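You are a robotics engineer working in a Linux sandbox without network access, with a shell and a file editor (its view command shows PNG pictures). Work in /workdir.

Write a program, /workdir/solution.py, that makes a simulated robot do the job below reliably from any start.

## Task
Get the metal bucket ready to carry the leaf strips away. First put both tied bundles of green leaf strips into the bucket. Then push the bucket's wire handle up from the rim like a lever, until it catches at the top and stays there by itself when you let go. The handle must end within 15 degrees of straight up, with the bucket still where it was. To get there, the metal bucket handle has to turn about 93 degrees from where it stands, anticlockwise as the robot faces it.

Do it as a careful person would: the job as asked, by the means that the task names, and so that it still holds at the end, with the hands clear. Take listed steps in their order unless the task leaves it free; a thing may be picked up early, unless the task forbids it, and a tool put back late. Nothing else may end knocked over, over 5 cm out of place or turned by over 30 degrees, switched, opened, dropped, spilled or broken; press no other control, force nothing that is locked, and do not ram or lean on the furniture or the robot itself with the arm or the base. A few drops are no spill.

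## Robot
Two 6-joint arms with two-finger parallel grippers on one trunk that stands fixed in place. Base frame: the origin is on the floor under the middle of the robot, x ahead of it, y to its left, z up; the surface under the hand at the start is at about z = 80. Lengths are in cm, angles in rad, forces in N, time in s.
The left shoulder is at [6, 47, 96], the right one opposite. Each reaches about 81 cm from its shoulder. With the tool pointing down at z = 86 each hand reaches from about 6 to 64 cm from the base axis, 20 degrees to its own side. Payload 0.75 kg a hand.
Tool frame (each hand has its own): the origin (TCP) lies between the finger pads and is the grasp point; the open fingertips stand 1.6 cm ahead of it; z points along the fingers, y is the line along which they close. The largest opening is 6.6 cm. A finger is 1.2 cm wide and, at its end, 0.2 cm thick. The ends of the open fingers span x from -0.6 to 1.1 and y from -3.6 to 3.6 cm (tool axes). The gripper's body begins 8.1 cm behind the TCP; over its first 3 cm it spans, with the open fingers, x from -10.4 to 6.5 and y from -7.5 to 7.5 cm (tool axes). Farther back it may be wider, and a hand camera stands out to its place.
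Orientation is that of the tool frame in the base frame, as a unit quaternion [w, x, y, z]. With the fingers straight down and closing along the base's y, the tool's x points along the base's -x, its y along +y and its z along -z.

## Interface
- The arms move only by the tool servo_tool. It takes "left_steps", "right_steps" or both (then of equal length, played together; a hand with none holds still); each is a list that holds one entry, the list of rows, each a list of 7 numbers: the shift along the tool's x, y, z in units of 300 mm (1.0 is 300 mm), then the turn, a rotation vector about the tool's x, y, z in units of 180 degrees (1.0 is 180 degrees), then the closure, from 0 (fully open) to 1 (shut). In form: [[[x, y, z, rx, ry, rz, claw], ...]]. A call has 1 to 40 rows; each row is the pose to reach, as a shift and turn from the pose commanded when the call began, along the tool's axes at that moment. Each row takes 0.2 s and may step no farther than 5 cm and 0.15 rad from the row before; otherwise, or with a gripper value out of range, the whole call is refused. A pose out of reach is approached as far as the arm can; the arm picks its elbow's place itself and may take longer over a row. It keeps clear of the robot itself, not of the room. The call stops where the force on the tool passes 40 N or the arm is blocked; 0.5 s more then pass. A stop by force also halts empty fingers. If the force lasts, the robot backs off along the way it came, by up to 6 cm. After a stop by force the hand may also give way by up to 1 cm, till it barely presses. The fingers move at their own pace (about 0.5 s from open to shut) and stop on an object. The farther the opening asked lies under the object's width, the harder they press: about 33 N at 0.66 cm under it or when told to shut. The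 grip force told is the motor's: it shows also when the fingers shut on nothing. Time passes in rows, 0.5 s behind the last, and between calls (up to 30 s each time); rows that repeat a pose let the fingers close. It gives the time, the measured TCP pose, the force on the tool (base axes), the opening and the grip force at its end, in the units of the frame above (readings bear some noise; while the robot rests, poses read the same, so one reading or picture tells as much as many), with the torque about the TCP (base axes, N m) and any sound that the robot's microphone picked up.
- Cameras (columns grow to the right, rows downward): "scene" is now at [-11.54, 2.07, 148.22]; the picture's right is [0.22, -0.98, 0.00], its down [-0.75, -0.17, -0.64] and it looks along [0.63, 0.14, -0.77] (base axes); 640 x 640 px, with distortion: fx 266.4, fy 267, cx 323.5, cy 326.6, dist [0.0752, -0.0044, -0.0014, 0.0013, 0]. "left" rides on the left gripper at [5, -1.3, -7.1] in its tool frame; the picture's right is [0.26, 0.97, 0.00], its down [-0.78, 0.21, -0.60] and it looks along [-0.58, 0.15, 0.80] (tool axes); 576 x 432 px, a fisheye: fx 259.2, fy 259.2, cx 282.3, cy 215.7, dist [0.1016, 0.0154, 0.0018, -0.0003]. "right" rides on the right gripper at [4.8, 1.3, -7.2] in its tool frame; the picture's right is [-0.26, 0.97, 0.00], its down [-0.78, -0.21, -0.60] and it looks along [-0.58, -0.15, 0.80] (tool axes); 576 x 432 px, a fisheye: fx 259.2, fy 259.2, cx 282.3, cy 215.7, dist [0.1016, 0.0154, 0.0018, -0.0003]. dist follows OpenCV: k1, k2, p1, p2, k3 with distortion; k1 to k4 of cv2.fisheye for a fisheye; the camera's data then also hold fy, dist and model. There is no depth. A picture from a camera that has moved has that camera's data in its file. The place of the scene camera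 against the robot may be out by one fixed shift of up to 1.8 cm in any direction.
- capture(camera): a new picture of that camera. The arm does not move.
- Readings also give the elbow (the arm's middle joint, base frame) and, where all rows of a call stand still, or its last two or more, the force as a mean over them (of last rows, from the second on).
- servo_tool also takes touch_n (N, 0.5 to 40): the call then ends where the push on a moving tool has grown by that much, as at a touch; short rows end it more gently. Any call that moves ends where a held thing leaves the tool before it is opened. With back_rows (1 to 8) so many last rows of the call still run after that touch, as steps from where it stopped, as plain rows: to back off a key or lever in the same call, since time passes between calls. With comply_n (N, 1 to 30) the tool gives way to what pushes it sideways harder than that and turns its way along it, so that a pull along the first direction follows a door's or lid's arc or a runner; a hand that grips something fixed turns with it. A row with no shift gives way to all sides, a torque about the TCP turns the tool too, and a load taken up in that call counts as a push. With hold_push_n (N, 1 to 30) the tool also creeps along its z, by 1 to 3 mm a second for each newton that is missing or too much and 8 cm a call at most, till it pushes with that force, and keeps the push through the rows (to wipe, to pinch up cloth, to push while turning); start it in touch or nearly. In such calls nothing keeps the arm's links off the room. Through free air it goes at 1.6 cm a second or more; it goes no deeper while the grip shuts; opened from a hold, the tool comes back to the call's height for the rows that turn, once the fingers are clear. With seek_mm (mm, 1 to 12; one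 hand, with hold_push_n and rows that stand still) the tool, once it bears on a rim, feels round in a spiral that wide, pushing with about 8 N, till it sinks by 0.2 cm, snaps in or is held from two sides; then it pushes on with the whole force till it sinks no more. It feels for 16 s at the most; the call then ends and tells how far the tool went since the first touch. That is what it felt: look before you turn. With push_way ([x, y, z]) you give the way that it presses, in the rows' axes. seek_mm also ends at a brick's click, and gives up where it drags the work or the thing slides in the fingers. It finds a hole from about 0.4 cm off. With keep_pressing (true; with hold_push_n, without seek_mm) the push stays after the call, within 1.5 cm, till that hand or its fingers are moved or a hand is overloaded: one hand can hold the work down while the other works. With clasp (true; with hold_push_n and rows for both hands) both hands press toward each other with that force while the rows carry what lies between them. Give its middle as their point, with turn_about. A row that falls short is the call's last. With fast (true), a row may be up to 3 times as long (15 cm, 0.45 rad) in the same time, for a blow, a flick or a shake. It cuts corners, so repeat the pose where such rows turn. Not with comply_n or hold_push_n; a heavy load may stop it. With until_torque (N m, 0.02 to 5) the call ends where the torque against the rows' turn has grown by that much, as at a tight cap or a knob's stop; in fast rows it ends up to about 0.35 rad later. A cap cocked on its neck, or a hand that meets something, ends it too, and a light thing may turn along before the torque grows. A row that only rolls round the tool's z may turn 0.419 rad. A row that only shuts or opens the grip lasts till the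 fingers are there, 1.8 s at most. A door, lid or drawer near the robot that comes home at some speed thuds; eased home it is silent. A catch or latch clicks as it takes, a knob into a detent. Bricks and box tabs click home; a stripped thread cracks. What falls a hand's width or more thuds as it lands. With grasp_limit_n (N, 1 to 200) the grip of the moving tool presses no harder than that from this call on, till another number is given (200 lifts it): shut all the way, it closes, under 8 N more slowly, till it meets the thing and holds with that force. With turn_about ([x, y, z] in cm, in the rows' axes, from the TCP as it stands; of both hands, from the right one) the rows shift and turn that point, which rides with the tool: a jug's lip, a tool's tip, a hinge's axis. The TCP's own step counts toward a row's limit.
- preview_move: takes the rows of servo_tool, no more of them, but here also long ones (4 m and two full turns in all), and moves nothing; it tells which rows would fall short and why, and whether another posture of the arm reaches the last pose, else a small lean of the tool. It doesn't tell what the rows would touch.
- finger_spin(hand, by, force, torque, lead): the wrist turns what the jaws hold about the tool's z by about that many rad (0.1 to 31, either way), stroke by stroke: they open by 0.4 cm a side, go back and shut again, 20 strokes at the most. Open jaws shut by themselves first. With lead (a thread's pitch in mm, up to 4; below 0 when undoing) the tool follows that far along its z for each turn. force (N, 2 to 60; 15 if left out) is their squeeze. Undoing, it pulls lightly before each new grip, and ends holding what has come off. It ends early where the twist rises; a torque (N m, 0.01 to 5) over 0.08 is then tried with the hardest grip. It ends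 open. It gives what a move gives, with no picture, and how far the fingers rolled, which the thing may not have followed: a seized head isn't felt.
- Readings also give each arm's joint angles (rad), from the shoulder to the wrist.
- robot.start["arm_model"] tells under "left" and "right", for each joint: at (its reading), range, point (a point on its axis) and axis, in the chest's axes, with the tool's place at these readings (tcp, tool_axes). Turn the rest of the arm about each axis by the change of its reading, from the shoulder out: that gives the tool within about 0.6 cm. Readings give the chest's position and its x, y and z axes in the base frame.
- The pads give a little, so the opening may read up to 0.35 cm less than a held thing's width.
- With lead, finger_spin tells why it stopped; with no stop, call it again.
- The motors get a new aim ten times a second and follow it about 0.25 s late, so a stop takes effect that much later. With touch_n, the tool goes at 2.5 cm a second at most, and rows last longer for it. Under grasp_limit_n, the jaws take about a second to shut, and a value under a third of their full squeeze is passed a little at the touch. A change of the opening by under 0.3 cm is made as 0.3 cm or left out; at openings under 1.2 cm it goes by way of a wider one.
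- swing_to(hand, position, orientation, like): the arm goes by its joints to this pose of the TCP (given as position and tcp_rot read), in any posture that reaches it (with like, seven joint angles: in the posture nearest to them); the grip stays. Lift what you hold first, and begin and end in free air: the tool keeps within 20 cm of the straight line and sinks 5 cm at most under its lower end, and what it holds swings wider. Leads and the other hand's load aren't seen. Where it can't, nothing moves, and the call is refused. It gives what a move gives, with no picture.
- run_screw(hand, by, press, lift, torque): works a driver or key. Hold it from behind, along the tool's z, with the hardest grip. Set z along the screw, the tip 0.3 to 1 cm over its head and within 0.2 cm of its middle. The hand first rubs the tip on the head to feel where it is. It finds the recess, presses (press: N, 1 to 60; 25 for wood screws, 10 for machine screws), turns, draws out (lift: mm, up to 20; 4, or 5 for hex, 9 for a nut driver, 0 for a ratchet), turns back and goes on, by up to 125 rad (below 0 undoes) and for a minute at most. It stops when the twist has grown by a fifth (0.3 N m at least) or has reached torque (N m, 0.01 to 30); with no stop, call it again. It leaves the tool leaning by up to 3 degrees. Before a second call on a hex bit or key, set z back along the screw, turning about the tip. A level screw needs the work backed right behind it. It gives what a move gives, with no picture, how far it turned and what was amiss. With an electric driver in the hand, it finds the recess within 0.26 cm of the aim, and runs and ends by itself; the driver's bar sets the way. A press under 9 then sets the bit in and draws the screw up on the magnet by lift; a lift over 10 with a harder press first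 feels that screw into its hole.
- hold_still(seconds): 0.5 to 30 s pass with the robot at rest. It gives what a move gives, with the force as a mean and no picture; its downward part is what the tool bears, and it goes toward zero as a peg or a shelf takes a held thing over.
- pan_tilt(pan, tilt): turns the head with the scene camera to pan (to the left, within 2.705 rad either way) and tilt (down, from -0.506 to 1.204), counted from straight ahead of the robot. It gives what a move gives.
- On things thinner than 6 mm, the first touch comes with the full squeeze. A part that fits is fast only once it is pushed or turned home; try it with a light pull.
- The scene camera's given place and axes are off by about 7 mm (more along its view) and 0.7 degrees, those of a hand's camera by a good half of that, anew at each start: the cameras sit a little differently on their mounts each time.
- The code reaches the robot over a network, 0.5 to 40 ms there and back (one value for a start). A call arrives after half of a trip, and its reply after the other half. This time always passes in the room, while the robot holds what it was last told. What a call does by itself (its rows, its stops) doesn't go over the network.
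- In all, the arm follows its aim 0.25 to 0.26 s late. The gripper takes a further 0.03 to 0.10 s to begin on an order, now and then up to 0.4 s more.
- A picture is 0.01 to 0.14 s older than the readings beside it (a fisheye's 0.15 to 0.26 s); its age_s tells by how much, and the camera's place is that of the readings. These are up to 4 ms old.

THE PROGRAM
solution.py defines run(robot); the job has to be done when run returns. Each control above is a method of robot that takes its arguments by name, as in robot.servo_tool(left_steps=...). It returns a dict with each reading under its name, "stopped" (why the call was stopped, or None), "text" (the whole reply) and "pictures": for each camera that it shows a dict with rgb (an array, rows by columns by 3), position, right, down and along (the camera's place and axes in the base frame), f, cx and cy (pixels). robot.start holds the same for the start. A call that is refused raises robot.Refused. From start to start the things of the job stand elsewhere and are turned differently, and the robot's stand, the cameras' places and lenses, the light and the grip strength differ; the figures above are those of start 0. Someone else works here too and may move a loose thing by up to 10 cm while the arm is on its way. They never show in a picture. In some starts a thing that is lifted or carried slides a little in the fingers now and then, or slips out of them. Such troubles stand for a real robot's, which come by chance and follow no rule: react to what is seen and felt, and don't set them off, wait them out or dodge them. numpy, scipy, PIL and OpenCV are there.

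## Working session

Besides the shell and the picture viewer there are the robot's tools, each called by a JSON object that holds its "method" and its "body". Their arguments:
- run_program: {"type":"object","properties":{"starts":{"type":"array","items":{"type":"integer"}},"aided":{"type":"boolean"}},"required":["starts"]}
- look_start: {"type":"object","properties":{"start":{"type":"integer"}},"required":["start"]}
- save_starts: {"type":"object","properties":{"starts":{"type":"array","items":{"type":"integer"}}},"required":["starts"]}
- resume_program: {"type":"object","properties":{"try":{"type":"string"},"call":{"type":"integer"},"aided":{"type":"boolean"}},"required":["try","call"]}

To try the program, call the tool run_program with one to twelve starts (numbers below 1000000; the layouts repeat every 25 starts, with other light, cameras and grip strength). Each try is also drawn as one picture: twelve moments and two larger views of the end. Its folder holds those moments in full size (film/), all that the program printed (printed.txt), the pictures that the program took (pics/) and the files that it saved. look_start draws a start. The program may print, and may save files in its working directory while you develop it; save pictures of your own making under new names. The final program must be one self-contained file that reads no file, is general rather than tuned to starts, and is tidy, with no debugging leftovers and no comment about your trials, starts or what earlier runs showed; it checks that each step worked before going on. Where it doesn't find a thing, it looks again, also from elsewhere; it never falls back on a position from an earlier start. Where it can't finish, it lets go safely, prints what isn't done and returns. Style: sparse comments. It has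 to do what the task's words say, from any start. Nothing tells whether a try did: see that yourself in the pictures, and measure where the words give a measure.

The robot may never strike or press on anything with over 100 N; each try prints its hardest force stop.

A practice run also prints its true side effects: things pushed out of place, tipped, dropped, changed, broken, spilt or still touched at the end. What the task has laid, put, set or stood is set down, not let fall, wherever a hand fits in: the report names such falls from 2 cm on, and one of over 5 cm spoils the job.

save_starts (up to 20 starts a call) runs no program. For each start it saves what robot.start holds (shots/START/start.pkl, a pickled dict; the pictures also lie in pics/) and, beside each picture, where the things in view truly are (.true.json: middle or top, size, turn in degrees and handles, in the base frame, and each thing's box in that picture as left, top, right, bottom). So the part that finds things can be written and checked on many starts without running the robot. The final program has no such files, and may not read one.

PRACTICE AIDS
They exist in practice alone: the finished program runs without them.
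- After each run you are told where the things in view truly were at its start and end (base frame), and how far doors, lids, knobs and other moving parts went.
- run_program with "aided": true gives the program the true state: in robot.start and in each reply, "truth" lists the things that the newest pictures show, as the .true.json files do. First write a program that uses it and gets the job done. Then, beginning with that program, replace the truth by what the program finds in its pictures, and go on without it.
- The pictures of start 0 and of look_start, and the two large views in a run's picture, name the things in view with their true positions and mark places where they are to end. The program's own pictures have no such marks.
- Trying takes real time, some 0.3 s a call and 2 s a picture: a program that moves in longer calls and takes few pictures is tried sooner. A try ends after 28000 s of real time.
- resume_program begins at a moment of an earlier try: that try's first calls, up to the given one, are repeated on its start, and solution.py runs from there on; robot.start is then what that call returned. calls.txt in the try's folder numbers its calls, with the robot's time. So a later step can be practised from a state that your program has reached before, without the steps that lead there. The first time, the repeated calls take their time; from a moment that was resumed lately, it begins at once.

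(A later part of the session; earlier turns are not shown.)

```bash
cd /workdir && ls && cat build.sh && wc -l src/*.py && cat src/e_task.py
```

```text
__pycache__
arm0.py
bk.py
build.sh
camerr.py
col.py
depth.py
dev.py
dz.py
e1.py
e10.py
e11.py
e2.py
e3.py
e4.py
e5.py
e6.py
e7.py
e8.py
e9.py
ed.py
exp.py
fake.py
feas.py
ff.py
fing.py
hk.py
holds.pkl
jerr.py
kin.py
mkexp.py
mont.py
o0.txt
o1.txt
ov.py
pics
runs
shots
show.py
solution.py
src
src_ctx3
src_ctx4
src_ctx6a
src_ctx7a
start0
summ.py
t1.py
t10.py
t11.py
t12.py
t13.py
t14.py
t15.py
t16.py
t17.py
t18.py
t19.py
t2.py
t20.py
t21.py
t22.py
t23.py
t24.py
t25.py
t26.py
t27.py
t28.py
t29.py
t3.py
t30.py
t31.py
t32.py
t33.py
t34.py
t35.py
t36.py
t37.py
t38.py
t4.py
t5.py
t6.py
t7.py
t8.py
t9.py
tab.py
tr.py
v
#!/bin/bash
cd /workdir
if [ "$1" = final ]; then cat src/a_geo.py src/b_vision.py src/c_find.py src/d_arm.py src/e_task.py | grep -v '# DEV$' > solution.py
else cat src/a_geo.py src/b_vision.py src/c_find.py src/d_arm.py src/e_task.py src/z_dev.py > solution.py; fi
python -m py_compile solution.py; wc -l solution.py
  186 src/a_geo.py
  176 src/b_vision.py
  106 src/b_vision_old.py
  125 src/c_find.py
  283 src/d_arm.py
  567 src/e_task.py
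   21 src/f_inject.py
    5 src/h_only.py
   76 src/x_exp.py
   36 src/y_exp.py
   33 src/z_dev.py
 1614 total


# ---------------------------------------------------------------- the bundles

Plan = collections.namedtuple("Plan", "end hold lean shift", defaults=[None])


def load_of(hold):
    return placed(held_pose(hold), BUNDLE_SHAPE)


class Loader:
    """Puts the bundles into the bucket.

    The hand does not fit down to the bucket's floor. So it holds a bundle by one end and stands
    it on the other, where it will lean against the far wall. The hand on the bundles' side picks
    them up; if the bucket is too far from it, the other hand places them.
    """

    def __init__(self, picker, helper):
        self.arm = self.picker = self.placer = picker
        self.helper, self.room = helper, picker.room
        self.laid = self.slipped_in = self.misses = 0
        self.hold, self.offsets = None, {}
        self.sighted = self.end_holds = self.hold_costs = self.cost_allowed = None

    def hover(self, spot, out, height, pitch, roll=0.0):
        """Go over a spot, as near to this pose as the arm can."""
        arm, azimuth = self.arm, self.arm.outward(spot)
        back, rise, swing = grid(range(0, 14, 2), [-2, 0, 2, 4], np.arange(0, 35, 5) * DEG)
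        p = spot + np.outer(out - back, heading(azimuth)) + np.outer(RIM_Z + height + rise, UP)
        q = arm.solve(p, tool_axes(azimuth, pitch + swing, roll))
        cost = crowding(arm.clearance(q) - 3) + 0.1 * (back + abs(rise)) + 2 * swing + 3 * stretch(q)
        arm.travel(q[(cost + 1e3 * (joint_room(q) < 0.08)).argmin()])

    def sight_bucket(self):
        """Set the hand right against the bucket."""
        for out, height in ((-7, 11), (-12, 12), (-3, 14)):
            self.hover(self.room.centre, out, height, 20 * DEG)
            if self.arm.align(lip_outline):
                self.offsets[self.arm] = self.arm.offset
                return
        raise Trouble("the hand camera does not find the bucket's rim")

    def use(self, arm):
        if arm is not self.arm:
            self.arm.park()
        self.arm = arm

    def choose_holds(self):
        """Work out which hand places the bundles, and which holds fit into the bucket."""
        holds = np.stack(grid([END_GRASP, END_GRASP + 0.3], GRASP_RISE, np.arange(25, 41, 5) * DEG), -1)
        for self.placer in (self.picker, self.helper):
            self.use(self.placer)
            self.sight_bucket()
            costs = np.array([self.way_in(hold)[1] for hold in holds])
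            note("holds", costs)  # DEV
            if costs.min() < 6:
                break
        self.sighted = self.room.centre
        self.cost_allowed = 1.2 * costs.min() + 5
        costs = 0.4 * (costs - costs.min()) + 1.5 * (holds[:, 0] - END_GRASP)
        self.end_holds, self.hold_costs = holds[costs < 1.6], costs[costs < 1.6]

    def work_at_bench(self):
        """The hand's error in height, as found at the bucket, does not hold in other postures."""
        self.arm.offset = self.offsets[self.arm] * [1, 1, 0]

    def way_in(self, hold, passed=0, roll=0.0):
        """Postures that bring the held bundle's foot through the levels ahead, and their cost."""
        arm, room, side = self.placer, self.room, (-1) ** self.laid
        azimuth = arm.outward(room.centre) + side * FAN
        out, pitch = grid(np.r_[-10:0, 0:8:0.5], np.r_[10:50:2, 50:80:5] * DEG)
        changes = 0.02 * ((out[:, None] - out) ** 2 + ((pitch[:, None] - pitch) / (5 * DEG)) ** 2)
        axes, slope = tool_axes(azimuth, pitch, -side * roll), hold[2] + pitch
        hanging = load_of(hold) @ np.swapaxes(axes, 1, 2)
        heel = hanging[range(len(out)), hanging[..., 2].argmin(1)]
        base = placed((room.centre, turn(2, azimuth)), np.c_[out, np.full(len(out), side * ASIDE), -heel[:, 2]])
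        # Too flat or too far from the wall, it would slide down.
        reach = FOOT_R - out - heel @ heading(azimuth)
        unsteady = (0.2 * abs(reach - 4.5) + 0.3 * (reach - 6).clip(0, 3)
                    + 2 * abs(slope - 78 * DEG) + 15 * (abs(slope - 78 * DEG) - 10 * DEG).clip(0))
        total = 20 * norm(arm.solve(base + LEVELS[passed - 1] * UP, axes) - arm.posture()) * (passed > 0)
        layers = []
        for foot in LEVELS[passed:]:
            q, load = arm.solve(base + foot * UP, axes), (base + foot * UP)[:, None] + hanging
            wall = np.interp(foot, [FLOOR_Z, RIM_Z + 2], [FOOT_R + 2, RIM_R], right=np.inf)
            usable = (joint_room(q) > 0) & (norm((load - room.centre)[..., :2]).max(1) < wall)
            gap = np.zeros(len(q))
            gap[usable] = room.bucket_gap(arm.whole(q[usable], load_of(hold), RELEASE_OPENING))
            options = total[:, None] + changes * (1 + 10 * (foot < FLOOR_Z))
            total = options.min(0) + 3 / gap.clip(0.05) ** 2 + 0.5 * (0.25 - joint_room(q)).clip(0) + 2 * stretch(q)
            layers.append((q, gap, options.argmin(0)))
        state = last = (total + 8 * unsteady).argmin()
        path, gap = [], np.inf
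        for q, gaps, previous in layers[::-1]:
            path, gap, state = [q[state]] + path, min(gap, gaps[state]), previous[state]
        self.info = np.r_[gap, out[last], pitch[last] / DEG, slope[last] / DEG, reach[last], path[-1][2]]  # DEV
        return np.array(path), 3 / max(gap, 0.1) + 5 * max(1.2 - gap, 0) + unsteady[last]

    def grasp_costs(self, bundles, holds, leans, opening=FULL_OPEN):
        p, axes = grasp_pose(bundles, holds, leans)
        q = np.array([self.arm.solve(p + rise * UP, axes) for rise in (0, HOVER / 2, HOVER)])
        room = joint_room(q).min(0)
        gap, usable = np.zeros(len(p)), room > 0.02
        if usable.any():
            body = self.arm.body(q[:, usable])
            fingers = self.room.gap(placed(self.arm.pose_at(q[:, usable]), finger_shape(opening)))
            gap[usable] = np.min([self.room.gap(body), 1.4 * fingers,
                                  body[..., 2].min(-1) - BENCH_Z + 0.5], (0, 1))
        return 2 * crowding(gap) + 12 * (1.3 - gap).clip(0) + 2 * (0.15 - room).clip(0) + 20 * leans ** 2

    def grasps(self, bundle):
        """Plans to grip a bundle, and their costs. Holds that do not fit the bucket need a regrip."""
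        others = np.stack(grid(np.linspace(-1, 1, 5) * END_GRASP, GRASP_RISE,
                               np.arange(-30, 31, 15) * DEG), -1)
        holds = np.vstack([self.end_holds, others])
        extra = np.r_[self.hold_costs, 2.5 + 0.1 * abs(others[:, 0] - 1) + abs(others[:, 2] - 15 * DEG)]
        ends, which, leans = grid([0, np.pi], range(len(holds)), LEANS)
        costs = self.grasp_costs(bundle + np.outer(ends, UP), holds[which], leans) + extra[which]
        return list(map(Plan, ends, holds[which], leans)), costs

    def plans(self, bundle):
        """The grasps and, for a bundle that is hemmed in, the drags that free it."""
        plans, costs = self.grasps(bundle)
        hemmed_in = costs.min() > 4
        ends, tilts, leans = grid(np.arange(0, 360, 45) * DEG, np.arange(-15, 46, 15) * DEG, LEANS[::2])
        holds = np.stack(np.broadcast_arrays(0, BUNDLE[2] / 2 + TIP - 0.3, tilts), -1)
        for way in np.arange(0, 360, 45) * DEG:
            shift, cost = DRAG * heading(way), np.full(len(holds), np.inf)
            after, pressed = bundle + shift, bundle - TRAIL * shift + np.outer(ends, UP)
            if hemmed_in and after[0] > self.room.centre[0] - 5:
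                cost = (sum(self.grasp_costs(b, holds, leans, 0.0) for b in (pressed, pressed + shift))
                        + 1.5 + np.sin(way - bundle[2]) ** 2 + abs(tilts - 10 * DEG) + self.grasps(after)[1].min()
                        + crowding(self.room.gap(placed(lying_pose(after), BUNDLE_SHAPE))))
            plans += [Plan(*press, shift) for press in zip(ends, holds, leans)]
            costs = np.r_[costs, cost]
        return plans, costs

    def measure(self, view, bundle, spread):
        """The bundle's place from close by, or None if it does not lie about there."""
        tcp = self.arm.pose()[0]

        def pose_of(x):
            middle, axes = lying_pose(x[..., :3])
            hand_error = tcp + x[..., 5:6] * UP, from_vec(x[..., 3:6] * [1, 1, 0])
            return joined(hand_error, (middle - tcp, axes * (LEAFY + x[..., None, 6:] * [0, 1, 0])))

        x, share = view.fit(bundle_outline, pose_of, np.r_[bundle, 0, 0, 0, 0],
                            [spread, spread, 5 * DEG, DEG, DEG, 0.3, 0.06], 20, 5)
        note("measure", x[:2], x[2:5] / DEG, x[5:], share, view=view)  # DEV
        return x[:3] if share > 0.63 else None

    def pick(self, bundle):
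        """Take a bundle up, planning anew where things lie otherwise when seen from close by."""
        self.use(self.picker)
        arm, room = self.arm, self.room
        self.work_at_bench()
        room.bundles = others = [b for b in room.bundles if b is not bundle]
        for attempt in range(8):
            plans, costs = self.plans(bundle)
            choice = costs.argmin()
            end, hold, lean, shift = plans[choice]
            note("grasp", costs[choice], bundle[:2], (bundle[2] + end) / DEG, hold[0], hold[2] / DEG, lean / DEG, 0 if shift is None else shift)  # DEV
            if costs[choice] > 50:
                raise Trouble("a bundle lies where the hand cannot take it")
            p, axes = grasp_pose(bundle + end * UP, hold, lean)
            arm.claw, room.bundles = 0.0, others + [bundle]
            arm.travel(arm.solve(p + HOVER * UP, axes))
            view, room.bundles = arm.look(), others
            room.trays = refine_trays(view, room.trays)
            seen = self.measure(view, bundle, 1.2)
            LOG[-1]["trays"] = room.trays  # DEV
            if seen is None:
                bundle = self.find_again(bundle)
                continue
            moved, bundle = (abs(seen - bundle) > [2, 2, 10 * DEG]).any(), seen
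            costs = self.plans(bundle)[1]
            if moved or costs[choice] > min(costs.min() + 3 * (1 + attempt), 50):
                continue
            if shift is not None:
                self.drag(bundle + end * UP, hold, lean, shift)
            elif self.close_on(bundle + end * UP, hold, lean):
                return
            bundle = self.find_again(bundle)
        raise Trouble("a bundle could not be gripped")

    def find_again(self, bundle):
        near = norm(CELLS - bundle[:2]) < 14
        for other in self.room.bundles:
            near &= norm(CELLS - other[:2]) > 3.5
        found = self.room.bundles_in(self.arm.look(), near)
        if not found:
            raise Trouble("a bundle was not where it had been")
        return found[0]

    def drag(self, bundle, hold, lean, shift):
        """Draw a bundle aside, the shut fingertips pressing behind its middle lest it roll over."""
        arm = self.arm
        p, axes = grasp_pose(bundle - TRAIL * shift, hold, lean)
        arm.grip(1.0)
        try:
            arm.slide(p + UP, axes, pace=1.5, within=0.4)
            for low in p - np.outer(np.linspace(0.4, 2.0, 5), UP):
                arm.follow(arm.solve(low, axes), learn=False)
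                if arm.pose()[0][2] > low[2] + 0.6:
                    arm.follow(arm.solve(low + shift, axes), pace=0.7, learn=False, start=arm.solve(low, axes))
                    break
            note("shove", view=arm.look())  # DEV
        finally:
            arm.slide(arm.pose()[0] + HOVER * UP, axes, pace=1.5)
        arm.grip(0.0)

    def close_on(self, bundle, hold, lean, giver=None):
        """Go down, grip if the bundle is still between the fingers, and come up again."""
        arm = self.arm
        p, axes = grasp_pose(bundle, hold, lean)
        try:
            for rise in (3.5, 0.0, 0.0):
                arm.slide(p + rise * UP, axes, pace=1.5, within=0.4 + 0.05 * rise)
                seen = self.measure(arm.look(), bundle, 0.6)
                if seen is None:
                    return False
                along, across, _ = abs((grasp_pose(seen, hold, lean)[0] - p) @ turn(2, bundle[2]))
                if along > 2.5 or across > 1.1 + 0.1 * rise:
                    return False
                bundle = seen
                p, axes = grasp_pose(bundle, hold, lean)
                if rise == 0 and max(along, across) < 0.7:
                    break
            if arm.presses(11) and arm.pose()[0][2] > p[2] + 0.2:
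                arm.slide(arm.pose()[0] + 0.3 * UP, axes)
            middle, frame = lying_pose(bundle)
            taken = np.r_[((arm.pose()[0] - middle) @ frame)[::2], hold[2]]
            arm.grip(1.0)
            if not arm.holds():
                arm.grip(0.0)
                return False
            self.hold = taken
            if giver:
                giver.withdraw()
        finally:
            arm.slide(arm.pose()[0] * [1, 1, 0] + (p[2] + HOVER) * UP, axes, pace=1.5)
        return arm.holds()

    def check_hold(self):
        """See how the bundle sits in the fingers now."""
        arm = self.arm
        if not arm.holds():
            self.slipped_in += norm((arm.pose()[0] - self.room.centre)[:2]) < RIM_R
            raise Trouble("a bundle slipped out of the fingers")
        view = arm.look()
        before = self.hold  # DEV
        self.hold = find_hold(view, arm.pose(), self.hold)
        note("hold", before / [1, 1, DEG], self.hold / [1, 1, DEG], self.arm.opening(), view=view)  # DEV
        LOG[-1]["hold"] = (self.arm.pose(), before)  # DEV

    def hand_over(self, taker):
        """Hold the bundle out level. The other hand takes its free end as if off a raised bench."""
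        giver, rise = self.arm, (RIM_Z + 5 - BENCH_Z) * UP
        taker.offset, hold = self.offsets[taker], self.end_holds[self.hold_costs.argmin()]

        def raised(spot, held):
            p, axes = grasp_pose(spot, held)
            return p + rise, axes

        spots = np.stack(grid(self.room.centre[0] - np.arange(0, 19, 3), range(-10, 11, 2),
                              bearing(SHOULDER[giver.side] - SHOULDER[taker.side])), -1)
        cost = -0.1 * spots[:, 0]
        for arm, end, held in ((giver, 0, self.hold), (taker, np.pi, hold)):
            p, axes = raised(spots + end * UP, held)
            cost += (crowding(arm.clearance(arm.solve(p, axes), load_of(held)) - 1)
                     + 10 * stretch(arm.solve(p + HOVER * UP, axes)))
        spot = spots[cost.argmin()]
        note("hand over", spot, cost.min() + 0.1 * self.room.centre[0])  # DEV
        self.carry(giver.route(giver.solve(*raised(spot, self.hold)), load_of(self.hold)), 2, 2.4)
        giver.slide(*raised(spot, self.hold), within=0.4)
        p, axes = raised(spot + np.pi * UP, hold)
        taker.travel(taker.solve(p + HOVER * UP, axes))
        self.arm, taker.offset = taker, taker.offset - rise
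        try:
            self.close_on(spot + np.pi * UP, hold, 0.0, giver)
        finally:
            taker.offset = self.offsets[taker]
            self.arm, idle = (giver, taker) if giver.holds() else (taker, giver)
            idle.park()
        if not taker.holds():
            raise Trouble("the other hand did not get hold of the bundle")

    def set_down(self):
        """Lay the held bundle on a free part of the bench, where it can be taken by its end."""
        if self.arm is not self.picker:
            self.hand_over(self.picker)
        arm, load = self.arm, load_of(self.hold)
        self.work_at_bench()
        along, _, tilt = self.hold
        if tilt > np.pi / 2:
            along, tilt = -along, tilt - np.pi
        flat = np.array([along, GRASP_RISE, np.clip(tilt, -35 * DEG, 35 * DEG)])
        x, y, yaw = grid([-4, -1, 2], range(24, 57, 4), np.arange(0, 360, 20) * DEG)
        spots = self.room.centre + np.c_[x, y, yaw]
        retake = [self.grasp_costs(spots + end * UP, self.end_holds[self.hold_costs.argmin()], 0.0)
                  for end in (0, np.pi)]
        cost = (self.grasp_costs(spots, flat, 0.0) + 2 * np.min(retake, 0)
                + crowding(self.room.gap(placed(lying_pose(spots), BUNDLE_SHAPE)) - 2)
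                + 0.3 * norm(arm.solve(*grasp_pose(spots, flat)) - arm.posture()))
        p, axes = grasp_pose(spots[cost.argmin()], flat)
        note("set down", cost.min(), spots[cost.argmin()] / [1, 1, DEG])  # DEV
        touch = p + (BENCH_Z - placed((p, axes), load)[:, 2].min()) * UP
        arm.travel(arm.solve(touch + HOVER * UP, axes), load)
        try:
            arm.slide(touch + 1.5 * UP, axes, pace=1.5)
            low = arm.solve(p + 0.3 * UP, axes)
            arm.follow(low, pace=1.0, learn=False)
            self.release(low, FULL_OPEN)
        finally:
            arm.slide(touch + HOVER * UP, axes)

    def release(self, posture, opening):
        """Open while pressing on a little, so that the ground bears the bundle."""
        p, axes = self.arm.pose_at(posture)
        note("touch", self.arm.pose()[0] - p, view=self.arm.look())  # DEV
        self.arm.follow(self.arm.solve(p - 0.3 * UP, axes), learn=False,
                        last_claw=1 - opening / FULL_OPEN, start=posture)
        note("after", view=self.arm.look())  # DEV

    def feel_ground(self, posture):
        """Sink till the hand is held up or the bundle swings. Gives the posture and the lag in height."""
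        arm, tilt, start = self.arm, self.hold[2], self.arm.posture()
        p, axes = arm.pose_at(posture)
        steps = arm.solve(p - np.outer(np.arange(5) * 0.6, UP), axes)
        for posture, deeper in zip(steps, steps[1:]):
            arm.follow(posture, pace=0.8, learn=False, start=start)
            self.check_hold()
            start, lag = posture, (arm.pose()[0] - arm.pose_at(posture)[0])[2]
            if (lag > 0.5 or abs(self.hold[2] - tilt) > 5 * DEG
                    or self.room.bucket_gap(arm.whole(deeper, NOTHING, RELEASE_OPENING)) < 0.3):
                break
        return posture, lag

    def stand(self):
        """Stand the bundle on the floor; where it meets the other one, roll its foot aside."""
        arm, posture = self.arm, None
        for roll in (0, 10 * DEG, 20 * DEG):
            (above, pressed), cost = self.way_in(self.hold, len(LEVELS) - 2, roll)
            note("rest", cost, self.info)  # DEV
            if cost > 1.3 * self.cost_allowed:
                break
            arm.follow(above, pace=1.0, learn=posture is None)
            posture, lag = self.feel_ground(pressed)
            if lag < 0.7 * BUNDLE[2]:
                break
        if posture is None:
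            raise Trouble("a bundle shifted in the fingers")
        try:
            self.release(posture, RELEASE_OPENING)
        finally:
            self.laid += not arm.holds()

    def carry(self, path, legs, pace):
        """Follow a path, watching that the bundle as it is held still clears the bucket."""
        for leg in np.array_split(np.arange(len(path)), legs):
            ahead = placed(self.arm.pose_at(path[leg[0]:]), load_of(self.hold))
            if self.room.bucket_gap(ahead).min() < 0.5:
                raise Trouble("a bundle shifted in the fingers")
            self.arm.follow(path[leg], pace)
            self.check_hold()

    def deliver(self):
        """Bring the held bundle into the bucket; leave off where the way has to be planned anew."""
        arm, room = self.arm, self.room
        arm.offset = self.offsets[arm]
        self.check_hold()
        path, cost = self.way_in(self.hold)
        note("way in", cost, self.info)  # DEV
        if cost > self.cost_allowed:
            self.cost_allowed *= 1.15
            self.set_down()
            return
        if arm is not self.placer:
            self.hand_over(self.placer)
            return
        planned, centre = load_of(self.hold), room.centre
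        legs = 1 + int(norm(arm.pose_at(path[0])[0] - arm.pose()[0]) / 20)
        self.carry(arm.route(path[0], planned), legs, 2.4)
        room.look()
        if norm(load_of(self.hold) - planned).max() > 3 or norm(room.centre - centre) > 0.5:
            return
        self.carry(path[1:-1], 3, 1.6)
        self.stand()

    def leave_bucket(self):
        """Swing the whole arm up from the shoulder; its arc keeps off the wall and the rim."""
        arm, tcp = self.arm, self.arm.pose()[0]
        rise = RIM_Z + HOVER + 12 * arm.holds() - tcp[2]
        if self.sighted is not None and norm((tcp - self.sighted)[:2]) < RIM_R and rise > 2:
            # With the elbow turning the same way, the joints' friction does not read as a push.
            swing = 0.9 * rise / norm(tcp - SHOULDER[arm.side])
            arm.follow(arm.posture() - [[0, 0.2 * swing, 0.02, 0, 0, 0], [0, swing, 0.045, 0, 0, 0]], pace=2.0)

    def count_inside(self):
        """Look down into the bucket. Two bundles close together show as one."""
        self.use(self.placer)
        self.hover(self.room.centre, 1, 8, 30 * DEG, -160 * DEG)
        view = self.arm.look()
        green, _, _, shown = from_above(view, FLOOR_Z + BUNDLE[2])
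        spots = CELLS[(green * shown > 0.45) & (norm(CELLS - self.room.centre[:2]) < FOOT_R + 2)]
        note("inside", len(spots) * CELL ** 2, cv2.minAreaRect(spots.astype(np.float32))[1] if len(spots) else 0, shown[norm(CELLS - self.room.centre[:2]) < FOOT_R].mean(), view=view)  # DEV
        if len(spots) * CELL ** 2 < BUNDLE[1] * BUNDLE[2]:
            return 0
        return 1 + (min(cv2.minAreaRect(spots.astype(np.float32))[1]) > 2 * BUNDLE[1])

    def search(self):
        """Look over the bench with the hand's camera."""
        self.use(self.picker)
        arm, room = self.arm, self.room
        for x, y in ((10, 18), (-6, 24), (-6, 45)):
            self.hover(room.centre + [x, y, 0], 0, 8, 0.0)
            room.bundles = room.bundles_in(arm.look())
            if room.bundles:
                return True
        return False

    def step(self):
        """Take the job one bundle further; tell whether both are in the bucket."""
        arm, room = self.arm, self.room
        self.leave_bucket()
        if not arm.holds():
            arm.park()
            room.survey()
            note("bundles", *[b / [1, 1, DEG] for b in room.bundles])  # DEV
            if self.sighted is None or norm(room.centre - self.sighted) > 1.5:
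                self.choose_holds()
            if self.laid >= 2 or not (room.bundles or self.search()):
                seen = self.count_inside()
                if seen == 2 or (seen == 1 and self.laid + self.slipped_in >= 2):
                    return True
                self.laid, self.slipped_in = seen, 0
                raise Trouble("a bundle is missing from the bucket")
            farthest_first = sorted(room.bundles, key=lambda b: -norm(b[:2] - room.centre[:2]))
            self.misses += 1
            self.pick(farthest_first[(self.misses - 1) % len(farthest_first)])
            self.misses = 0
        self.deliver()
        return False

    def let_go(self):
        self.leave_bucket()
        if self.arm.holds():
            self.set_down()
        self.arm.park()
        return True


# ---------------------------------------------------------------- the handle

def push_handle(arm, bite, goal):
    """Bring the shut fingertips under the handle's crown and push it round to the goal angle."""
    room, start, side = arm.room, abs(arm.room.handle), np.sign(arm.room.handle)
    short_of_crown = 10 * DEG
    out = heading(-side * (np.pi / 2 + short_of_crown))

    def tip_at(r, z, pitch=68 * DEG):
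        axes = tool_axes(bearing(-out), pitch, np.pi)
        return room.centre + r * out + z * UP - axes @ [FINGER_TOP, 0, TIP], axes

    def under(angle, depth):
        axes = tool_axes(bearing(-out), np.interp(angle / DEG, [0, 50], [55, 72]) * DEG, np.pi)
        wire = room.centre + HINGE_Z * UP + turn(0, side * angle) @ handle_arc(-short_of_crown)
        return wire - axes @ [FINGER_TOP + WIRE + FINGER_SLOPE * depth, 0, TIP - depth], axes

    def outline(eye):
        return np.vstack([lip_outline(eye), wire_outline(eye, room.handle)])

    arm.claw = 1.0
    for r, z in ((RIM_R + 6, RIM_Z + 3), (RIM_R + 8, RIM_Z + 6)):
        arm.travel(arm.solve(*tip_at(r, z, 80 * DEG)))
        if arm.align(outline):
            break
    else:
        raise Trouble("the hand camera does not find the bucket's rim")
    try:
        if start > 80 * DEG:
            # The wire stands out from the rim by less than a centimetre.
            r, low = RIM_R + 0.15 - bite, HINGE_Z - 3.5
            arm.slide(*tip_at(HANDLE_R + 2.5, low))
            for z in (low, HINGE_Z - 1.5, RIM_Z - 1.8, RIM_Z + 0.5):
                arm.slide(*tip_at(r, z), pace=0.8, within=[1.0, 0.12, 0.4])
            arm.slide(*tip_at(r - 0.5, RIM_Z + 1.6), pace=0.6, within=[1.0, 0.3, 0.3])
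            note("tip", view=arm.look())  # DEV
            start, depth = 70 * DEG, 0.8
        else:
            start, depth = start + 10 * DEG, 2.0
            p, axes = under(start, depth)
            arm.travel(arm.solve(p - 5 * axes[:, 2], axes))
            arm.slide(p, axes, pace=1.0)
        # Fingers that slide on under the wire while it is still low would drag the bucket along.
        angles, depths = np.linspace(start, goal, 11), depth + (2.0 - depth) * np.linspace(0, 1, 11) ** 1.5
        poses = list(map(under, angles, depths))
        arm.follow([arm.solve(*pose) for pose in poses[:4]], pace=0.8)  # DEV
        arm.follow([arm.solve(*pose) for pose in poses[4:7]], pace=0.8)  # DEV
        poses = poses[7:]  # DEV
        arm.follow([arm.solve(*pose) for pose in poses[:-1]], pace=0.8)
        arm.slide(*poses[-1], pace=0.4, within=[1.0, 0.3, 0.3])
        note("top", view=arm.look())  # DEV
    finally:
        p, axes = arm.pose()
        arm.slide(p + 2 * out - 2 * axes[:, 2], axes, pace=1.0)
        arm.slide(p + 4 * out - 8 * axes[:, 2], axes)
    room.handle = 0.0


class Lifter:
    """Pushes the handle up, and again if it does not stay."""

    def __init__(self, room, arms):
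        self.room, self.arms, self.pushes = room, arms, 0

    def angle(self):
        for arm in self.arms.values():
            arm.park()
        for head in (None, (0.2, 0.7), (-0.2, 0.7)):
            view = self.room.look(head)
            angle = find_handle(view, self.room.centre)
            note("handle", view.info)  # DEV
            if angle is not None:
                return angle
        raise Trouble("the handle is not in sight")

    def stands(self):
        return abs(self.angle()) < 14 * DEG

    def step(self):
        angle = self.room.handle = self.angle()
        if abs(angle) < 9 * DEG:
            return True
        retries = min(self.pushes, 3)
        self.pushes += 1
        push_handle(self.arms["right" if angle > 0 else "left"], 0.25 * retries, (2 - 2 * retries) * DEG)
        return False


def persist(step, tries):
    setbacks = []
    for _ in range(tries):
        try:
            if step():
                return True
        except Trouble as trouble:
            print("Setback:", trouble)
            setbacks.append(str(trouble))
            if setbacks.count(str(trouble)) > 4:
                break
    return False


def run(robot):
    room = Room(robot)
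    arms = {side: Arm(robot, room, side) for side in SHOULDER}
    loader, lifter = Loader(arms["left"], arms["right"]), Lifter(room, arms)
    if not persist(loader.step, 20):
        persist(loader.let_go, 3)
        print("Not done: the bundles are not both in the bucket, and the handle has not been raised.")
    elif persist(lifter.step, 6) or persist(lifter.stands, 2):
        print("Done: both bundles are in the bucket and its handle stands upright.")
    else:
        print("Not done: both bundles are in the bucket, but its handle does not stand upright.")
```

```bash
cd /workdir && cat src/a_geo.py src/d_arm.py
```

```text
"""Lay two leaf bundles in the bucket, then push the bucket's wire handle upright.

Lengths are in cm and angles in rad. A pose is (position, 3x3 axes) in the base frame.
"""
import collections
import itertools

import cv2
import numpy as np
from scipy import ndimage
from scipy.optimize import least_squares
from scipy.spatial.transform import Rotation

DEG = np.pi / 180
UP = np.array([0.0, 0.0, 1.0])

BENCH_Z = 80.0
BUNDLE = np.array([16.0, 3.6, 2.6])
LEAFY = np.array([0.99, 0.92, 0.95])
FLOOR_Z, FOOT_R = BENCH_Z + 0.4, 10.0
RIM_Z, RIM_R, LIP = BENCH_Z + 26.0, 13.8, 0.3
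HINGE_Z, HANDLE_R, WIRE = BENCH_Z + 24.0, 14.6, 0.25
HANDLE_REST = 93 * DEG
TRAY_Z, TRAY_FLARE, PLANT_Z = BENCH_Z + 5.0, 3.6, BENCH_Z + 13.0

SHOULDER = {"left": np.array([6.0, 47.0, 96.0]), "right": np.array([6.0, -47.0, 96.0])}
JOINT_SIGN = {"left": np.array([-1, 1, 1, -1, 1, -1]), "right": np.ones(6)}
UPPER_ARM, FOREARM, HAND = np.array([5.955, 0.0, 30.0]), 30.0, 19.97
# Narrower than the joints' ranges: a straight elbow or wrist is singular.
JOINT_LOW = np.array([-2.6, -1.6, 0.42, -2.9, 0.3, -2.95])
JOINT_HIGH = np.array([2.6, 1.17, 2.85, 2.9, 2.12, 2.95])
FULL_OPEN, TIP, FINGER_TOP, FINGER_SLOPE = 6.6, 1.6, 0.85, 0.21
DECK_X, DECK_Z, MOUNT_R, MOUNT_Z = 18.0, 84.0, 8.0, 102.0

GRIP_FORCE, RELEASE_OPENING = 30, 5.4
END_GRASP, GRASP_RISE, HOVER = 6.0, 0.8, 7.0
DRAG, TRAIL = 7.0, 0.11
ASIDE, FAN, PRESS = 2.2, 9 * DEG, 1.0
LEVELS = np.r_[np.linspace(RIM_Z + 5, FLOOR_Z + 3.5, 14), FLOOR_Z - PRESS]
LEANS = np.arange(-10, 11, 5) * DEG


# ---------------------------------------------------------------- geometry

def turn(axis, angle):
    """Rotation matrices about the x, y or z axis (0, 1, 2), for any array of angles."""
    angle = np.asarray(angle, float)
    i, j = (axis + 1) % 3, (axis + 2) % 3
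    m = np.zeros(angle.shape + (3, 3))
    m[..., axis, axis] = 1
    m[..., i, i] = m[..., j, j] = np.cos(angle)
    m[..., j, i] = np.sin(angle)
    m[..., i, j] = -m[..., j, i]
    return m


def from_vec(vector):
    return Rotation.from_rotvec(vector).as_matrix()


def to_vec(matrix):
    return Rotation.from_matrix(matrix).as_rotvec()


def norm(v):
    return np.linalg.norm(v, axis=-1)


def dot(a, b):
    return (a * b).sum(-1)


def unit(v):
    return v / norm(v)[..., None]


def heading(angle):
    return turn(2, angle)[..., 0]


def bearing(v):
    return np.arctan2(v[..., 1], v[..., 0])


def grid(*axes):
    return [a.ravel() for a in np.meshgrid(*axes, indexing="ij")]


def placed(pose, points):
    return pose[0][..., None, :] + points @ np.swapaxes(pose[1], -1, -2)


def joined(outer, inner):
    return outer[0] + dot(outer[1], inner[0][..., None, :]), outer[1] @ inner[1]


def tool_axes(azimuth, pitch, roll=0.0):
    """The fingers point down, then swing up by pitch toward the azimuth."""
    return turn(2, azimuth) @ turn(1, np.pi - pitch) @ turn(2, roll)


def links(side, q):
    q = np.moveaxis(q, -1, 0)
    upper = turn(2, q[0]) @ turn(1, q[1])
    fore = upper @ turn(1, q[2])
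    rolled = fore @ turn(2, q[3])
    bent = rolled @ turn(1, q[4])
    tool = bent @ turn(2, q[5])
    wrist = SHOULDER[side] + upper @ UPPER_ARM + FOREARM * fore[..., 2]
    return {"fore": (wrist, fore), "rolled": (wrist, rolled), "bent": (wrist, bent),
            "tool": (wrist + HAND * tool[..., 2], tool)}


def joints(side, p, axes):
    wrist = p - HAND * axes[..., 2] - SHOULDER[side]
    upper, crook = norm(UPPER_ARM), np.arctan2(UPPER_ARM[0], UPPER_ARM[2])
    cos = (norm(wrist) ** 2 - upper ** 2 - FOREARM ** 2) / (2 * upper * FOREARM)
    bend = np.arccos(np.clip(cos, -1, 0.986))
    lean = (np.arctan2(norm(wrist[..., :2]), wrist[..., 2])
            - np.arctan2(FOREARM * np.sin(bend), upper + FOREARM * cos))
    m = np.swapaxes(turn(2, bearing(wrist)) @ turn(1, lean + bend), -1, -2) @ axes
    return np.stack([bearing(wrist), lean - crook, bend + crook, bearing(m[..., 2]),
                     np.arccos(np.clip(m[..., 2, 2], -1, 1)),
                     np.arctan2(m[..., 2, 1], -m[..., 2, 0])], -1)


def joint_room(q):
    return np.minimum(q - JOINT_LOW, JOINT_HIGH - q).min(-1)


def stretch(q):
    return (1 - q[..., 2]).clip(0)


def box_edges(*spans):
    ticks = [np.linspace(a, b, int((b - a) / step) + 2) for (a, b), step in zip(spans, (2.6, 2.6, 0.9))]
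    points = np.array(list(itertools.product(*ticks)))
    return points[sum(np.isin(points[:, i], spans[i]) for i in range(3)) >= 2]


LINK_SHAPES = {
    "fore": box_edges((-1.5, 1.5), (-1.5, 1.5), (-25, -10)),
    "rolled": np.vstack([box_edges((-1.9, 1.9), (-2.7, 2.7), (-5, 1.5)),
                         box_edges((-1.9, 1.9), (-4.8, 1.7), (-10, -5))]),
    "bent": box_edges((-3.6, 3.6), (-2.8, 2.8), (2, 6)),
    "tool": np.vstack([box_edges((-3.2, 2.8), (-7.5, 7.5), (-10.1, -8.1)),
                       box_edges((-10.4, -6.4), (-2.2, 2.2), (-13.4, -9.4)),
                       box_edges((4.5, 6.5), (-2.3, 2.3), (-8.4, -6.4))]),
}
BUNDLE_SHAPE = box_edges(*[(-s / 2, s / 2) for s in BUNDLE])
NOTHING = np.zeros((0, 3))


def finger_shape(opening):
    back, rim, outer, side = grid(np.linspace(0, 1, 7), [-1, 1], [0, 1], [-1, 1])
    return np.c_[0.25 - 0.4 * back + rim * (0.7 + 2.2 * back),
                 side * (opening / 2 + outer * (0.3 + 2.8 * back)), TIP - 6.8 * back]


def ring(radius, z, count=90):
    return radius * heading(np.linspace(0, 2 * np.pi, count, endpoint=False)) + z * UP


def handle_arc(along):
    """Points of the upright handle, from the hinge's middle; along is 0 at its crown."""
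    return HANDLE_R * turn(1, along)[..., 2]


def lying_pose(bundle):
    """The pose of a bundle on the bench, from its x, y and heading."""
    return bundle * [1, 1, 0] + (BENCH_Z + BUNDLE[2] / 2) * UP, turn(2, bundle[..., 2])


def held_pose(hold):
    """A bundle's pose in the tool. A hold is the TCP's x and z in the bundle and the tool's tilt."""
    axes = turn(1, np.pi - hold[..., 2])
    return -hold[..., :1] * axes[..., 0] - hold[..., 1:2] * axes[..., 2], axes


def grasp_pose(bundle, hold, lean=0.0):
    """A hand that leans to a side also keeps to that side, and higher, as one finger dips."""
    middle, axes = lying_pose(bundle)
    offset, in_tool = held_pose(hold)
    tool = axes @ turn(0, lean) @ np.swapaxes(in_tool, -1, -2)
    sine = np.sin(lean)[..., None]
    return middle - dot(tool, offset[..., None, :]) - 3 * sine * axes[..., 1] + 2.5 * abs(sine) * UP, tool


# ---------------------------------------------------------------- the room and the arms

class Trouble(Exception):
    pass


def crowding(gap):
    return np.exp(2 - gap) + 1e3 * (gap < 0.5)


class Room:
    """What the scene camera shows of the bench."""

    def __init__(self, robot):
        self.robot = robot
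        self.wood = View(robot.start["pictures"]["scene"]).wood
        self.centre = self.trays = None
        self.bundles, self.handle = [], HANDLE_REST

    def look(self, first_head=None):
        """A new picture, set level with the bench by the bucket that it shows."""
        for head in (first_head, None, (0.0, 0.8), (0.4, 0.8), (-0.4, 0.8)):
            if head:
                self.robot.pan_tilt(pan=head[0], tilt=head[1])
            view = View(self.robot.capture(camera="scene")["pictures"]["scene"], self.wood)
            place = find_bucket(view)
            if place is not None:
                self.centre = place * [1, 1, 0]
                view.eye -= place[2] * UP
                note("scene", place, view.info)  # DEV
                return view
        raise Trouble("the bucket is not in sight")

    def survey(self):
        view = self.look()
        self.bundles = self.bundles_in(view)
        self.trays = find_trays(view, self.centre)

    def hide_bucket(self, view):
        if (self.centre + RIM_Z * UP - view.eye) @ view.axes[:, 2] > RIM_R:
            view.cover(self.centre + np.vstack([ring(FOOT_R, BENCH_Z), ring(RIM_R, RIM_Z)]))

    def bundles_in(self, view, allowed=True):
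        self.hide_bucket(view)
        return find_bundles(view, allowed & (norm(CELLS - SHOULDER["left"][:2]) < 68))

    def bucket_gap(self, points):
        r = norm((points - self.centre)[..., :2]) - FOOT_R
        z = points[..., 2] - BENCH_Z
        dr, dz = RIM_R - 0.4 - FOOT_R, RIM_Z - 0.4 - BENCH_Z
        t = np.clip((r * dr + z * dz) / (dr * dr + dz * dz), 0, 1)
        return np.hypot(r - t * dr, z - t * dz).min(-1) - 0.4

    def gap(self, points):
        """How near these points come to anything but the bare bench."""
        x, z = points[..., 0], points[..., 2]
        cells = (points[..., :2].clip(CELLS[0, 0], CELLS[-1, -1]) - CELLS[0, 0]) / CELL
        away = sample(self.trays, cells[..., ::-1])
        local = (points - self.centre - HINGE_Z * UP) @ turn(0, self.handle)
        blocks = [(away, z - TRAY_Z - 0.3), (away + TRAY_FLARE, z - PLANT_Z), (x - DECK_X, z - DECK_Z),
                  (abs(norm(local[..., ::2]) - HANDLE_R), abs(local[..., 1]), -local[..., 2])]
        blocks += [(norm(points[..., :2] - s[:2]) - MOUNT_R, z - MOUNT_Z) for s in SHOULDER.values()]
        for middle, axes in map(lying_pose, self.bundles):
            blocks.append(np.moveaxis(abs((points - middle) @ axes) - BUNDLE / 2, -1, 0))
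        gaps = [np.sqrt(sum(d.clip(0) ** 2 for d in block).min(-1)) for block in blocks]
        return np.min(gaps + [self.bucket_gap(points)], 0)


class Arm:
    """One arm. Its hand truly lies offset and skew from where it is read; pictures tell how."""

    def __init__(self, robot, room, side):
        self.robot, self.room, self.side = robot, room, side
        self.reading = robot.start
        self.aim = self.read_pose()
        self.home = self.posture()
        self.claw = 0.0
        self.offset, self.skew, self.mount = np.zeros(3), np.eye(3), np.zeros(3)
        self.way = np.zeros(6, int)
        self.lead = np.array([[0, -1.4, 0, 0, 0, 0], [0, 0.2, 0.4, 0, 0, 0]]) * DEG
        self.wood = View(robot.start["pictures"][side]).wood
        self.find_fingers(View(robot.start["pictures"][side]))

    def read_pose(self):
        quaternion = np.roll(self.reading[self.side + "_tcp_rot"], -1)
        return np.array(self.reading[self.side + "_position"]), Rotation.from_quat(quaternion).as_matrix()

    def pose(self):
        p, axes = self.read_pose()
        return p + self.offset, axes @ self.skew

    def posture(self):
        return joints(self.side, *self.read_pose())

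    def solve(self, p, axes):
        return joints(self.side, p - self.offset, axes @ self.skew.T)

    def pose_at(self, q):
        p, axes = links(self.side, q)["tool"]
        return p + self.offset, axes @ self.skew

    def outward(self, spot):
        return bearing(spot - self.offset - SHOULDER[self.side])

    def opening(self):
        return self.reading[self.side + "_width"]

    def holds(self):
        return self.claw == 1 and 1.5 < self.opening() < 4.8

    def presses(self, newtons=16):
        return self.reading[self.side + "_force"][2] > newtons

    def body(self, q):
        frames = links(self.side, joints(self.side, self.pose_at(q)[0] - self.offset, self.pose_at(q)[1]))
        return self.offset + np.concatenate([placed(frames[k], s) for k, s in LINK_SHAPES.items()], -2)

    def whole(self, q, load=NOTHING, opening=FULL_OPEN):
        front = placed(self.pose_at(q), np.vstack([finger_shape(opening), load]))
        return np.concatenate([self.body(q), front], -2)

    def clearance(self, q, load=NOTHING):
        points = self.whole(q, load)
        gap = np.minimum(self.room.gap(points), points[..., 2].min(-1) - BENCH_Z)
        if len(load):
            dangling = self.pose_at(q)[0][..., None, :] - np.outer(range(0, 15, 2), UP)
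            gap = np.minimum(gap, self.room.bucket_gap(dangling))
        return np.where(joint_room(q) > -0.05, gap, 0)

    def find_fingers(self, view):
        """Learn from the fingers' outline how the camera sits on its mount."""
        p, axes = self.read_pose()
        outline = finger_outline(self.opening())
        shift, share = view.fit(lambda eye: outline, lambda x: (p - x @ axes.T, axes),
                                np.zeros(3), 0.45, 10)
        note(self.side, "mount", shift, share)  # DEV
        if share > 0.6:
            self.mount = shift

    def look(self):
        view = View(self.robot.capture(camera=self.side)["pictures"][self.side], self.wood)
        p, axes = self.read_pose()
        view.eye, view.axes = joined(self.pose(), ((view.eye - p) @ axes + self.mount, axes.T @ view.axes))
        fingers = placed(self.pose(), finger_shape(self.opening()))
        view.cover(fingers[0::2])
        view.cover(fingers[1::2])
        return view

    def align(self, outline_from):
        """Correct the hand's pose by where its camera sees the bucket."""
        view, tcp = self.look(), self.pose()[0]

        def pose_of(x):
            back = from_vec(-x[..., 3:])
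            return tcp + dot(back, (self.room.centre - tcp - x[..., :3])[..., None, :]), back

        x, share = view.fit(outline_from, pose_of, np.zeros(6), [1.3, 1.3, 0.8] + [2.5 * DEG] * 3, 24)
        note(self.side, "align", x[:3], x[3:] / DEG, share, view=view)  # DEV
        if share < 0.5:
            return False
        axes = self.read_pose()[1]
        self.offset = self.offset + x[:3]
        self.skew = axes.T @ from_vec(x[3:]) @ axes @ self.skew
        return True

    def play(self, positions, axes, last_claw=None, **options):
        claws = np.full(len(positions), self.claw)
        if last_claw is not None:
            claws[(len(claws) + 1) // 2:] = last_claw
        for first in range(0, len(positions), 40):
            p, m, claw = (a[first:first + 40] for a in (positions, axes, claws))
            rows = np.c_[(p - self.aim[0]) @ self.aim[1] / 30, to_vec(self.aim[1].T @ m) / np.pi, claw]
            try:
                self.reading = self.robot.servo_tool(**{self.side + "_steps": [rows.tolist()]}, **options)
            except self.robot.Refused as refusal:
                raise Trouble(refusal)
            if self.reading["stopped"] or norm(self.read_pose()[0] - p[-1]) > 8:
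                self.aim = self.read_pose()
                raise Trouble(self.reading["stopped"] or "a pose was not reached")
            self.aim, self.claw = (p[-1], m[-1]), claw[-1]

    def grip(self, claw):
        self.claw = claw
        self.play(np.array([self.aim[0]] * 2), np.array([self.aim[1]] * 2), grasp_limit_n=GRIP_FORCE)

    def led(self, rows):
        """Poses to ask for, leading each joint by what it has been trailing the way it goes."""
        aim, aims = joints(self.side, *self.aim), []
        for before, row in zip(rows, rows[1:]):
            self.way = np.where(abs(row - before) > 5e-4, row > before, self.way)
            goal = row + self.lead[self.way, range(6)]
            p, axes = links(self.side, np.array([aim, goal]))["tool"]
            parts = int(max(norm(p[1] - p[0]) / 4.5, norm(to_vec(axes[0].T @ axes[1])) / 0.135)) + 1
            aims.extend(np.linspace(aim, goal, parts + 1)[1:])
            aim = goal
        return links(self.side, np.array(aims))["tool"]

    def follow(self, postures, pace=2.4, learn=True, last_claw=None, start=None):
        """Go through these postures by about pace cm a row."""
        path = np.vstack([self.posture() if start is None else start, postures])
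        fine = np.vstack([path[:1]] + [np.linspace(a, b, 21)[1:] for a, b in zip(path, path[1:])])
        p, axes = links(self.side, fine)["tool"]
        turns = norm(to_vec(np.swapaxes(axes[:-1], 1, 2) @ axes[1:]))
        efforts = [norm(np.diff(p, axis=0)) / pace, turns / 0.1, abs(np.diff(fine, axis=0)).max(1) / 0.15]
        done = np.r_[0, np.cumsum(np.max(efforts, 0) + 1e-9)]
        speeds = np.r_[0, 0.5, np.ones(int(done[-1])), 0.6, 0.3]
        times = np.cumsum(speeds) / speeds.sum() * done[-1]
        try:
            self.play(*self.led(np.stack([np.interp(times, done, joint) for joint in fine.T], -1)), last_claw)
        except Trouble:
            # The stretched arm's friction can read as a push, so it goes on while it gains ground.
            reached = norm(p[:-1] - self.read_pose()[0]).argmin()
            if stretch(self.posture()) == 0 or norm(p[reached] - p[0]) < 0.4:
                raise
            return self.follow(path[reached // 20 + 1:], min(pace, 1.2), learn, last_claw)
        trace(self, path[-1])  # DEV
        if learn and not self.presses():
            self.lead[self.way, range(6)] += 0.8 * (path[-1] - self.posture()).clip(-DEG, DEG)
            self.lead = self.lead.clip(-3.5 * DEG, 3.5 * DEG)

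    def slide(self, p, axes, pace=2.4, within=None):
        """Go straight to a pose, then close in on it till the readings are within that much."""
        start, shares = self.pose(), np.linspace(0, 1, 6)[1:, None]
        self.follow(self.solve(start[0] + shares * (p - start[0]),
                               from_vec(shares * to_vec(axes @ start[1].T)) @ start[1]), pace)
        for _ in range(3 if within else 0):
            if (abs(self.pose()[0] - p) < within).all() or self.presses():
                break
            self.follow(self.solve(p, axes))

    def withdraw(self):
        self.grip(0.0)
        p, axes = self.pose()
        self.slide(p - HOVER * axes[:, 2], axes)

    def place(self, q, point):
        return placed(self.pose_at(q), point[None])[..., 0, :]

    def bend(self, q, point, wanted):
        """Postures near q that bring a point of the tool to the wanted places."""
        for _ in range(4):
            now = self.place(q, point)
            slopes = (self.place(q[..., None, :] + 0.01 * np.eye(6), point) - now[..., None, :]) / 0.01
            pull = np.linalg.solve(np.swapaxes(slopes, -1, -2) @ slopes + 60 * np.eye(3),
                                   (wanted - now)[..., None])
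            q = (q + (slopes @ pull)[..., 0]).clip(JOINT_LOW, JOINT_HIGH)
        return q

    def route(self, goal, load=NOTHING):
        """Postures up to the goal, in an arc that keeps a load over the bench."""
        start, middle = self.posture(), load.sum(0) / max(len(load), 1)
        ends = self.place(np.array([start, goal]), middle)
        t = np.linspace(0, 1, 26)[:, None]
        bulges = 6.75 * t * (1 - t) * np.c_[1 - t, t]
        rng = np.random.default_rng(0)
        for count, spread in ((1, 0.0), (120, 0.7), (400, 1.2)):
            noise = spread * rng.uniform(0.3, 1.3, (count, 1, 1)) * rng.normal(size=(count, 2, 9))
            paths = self.bend(np.linspace(start, goal, 26) + bulges @ noise[..., 3:] * 0.2 * (1 + abs(goal - start)),
                              middle, np.linspace(*ends, 26) + bulges @ (noise[..., :3] + spread * UP) * [4, 8, 7])
            paths[:, 0], paths[:, -1] = start, goal
            gaps = np.array([self.clearance(q, load) for q in np.swapaxes(paths, 0, 1)]).T
            places = self.place(paths, middle)
            needed = np.minimum(gaps[0, 0] + 0.15 * norm(places - ends[0]),
                                gaps[0, -1] + 0.15 * norm(places - ends[1])).clip(0, 4.5) - 0.5
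            lack = (needed - gaps).clip(0).max(1)
            stray = (abs(places[..., 0] - ends[:, 0].mean()) - np.ptp(ends[:, 0]) / 2).max(1)
            best = (norm(np.diff(paths, axis=1)).sum(1) + 0.15 * stray + 5 * lack).argmin()
            if lack[best] < 0.2:
                break
        note(self.side, "travel", count, "lack", lack[best], "gap", gaps[best].min())  # DEV
        if lack[best] > 2 or gaps[0, -1] < 0.3:
            raise Trouble("there is no clear way for the arm")
        return paths[best, 1:]

    def travel(self, goal, load=NOTHING):
        self.follow(self.route(goal, load))

    def park(self):
        if norm(self.posture() - self.home) > 0.2:
            self.claw = 0.0
            self.travel(self.home)
```

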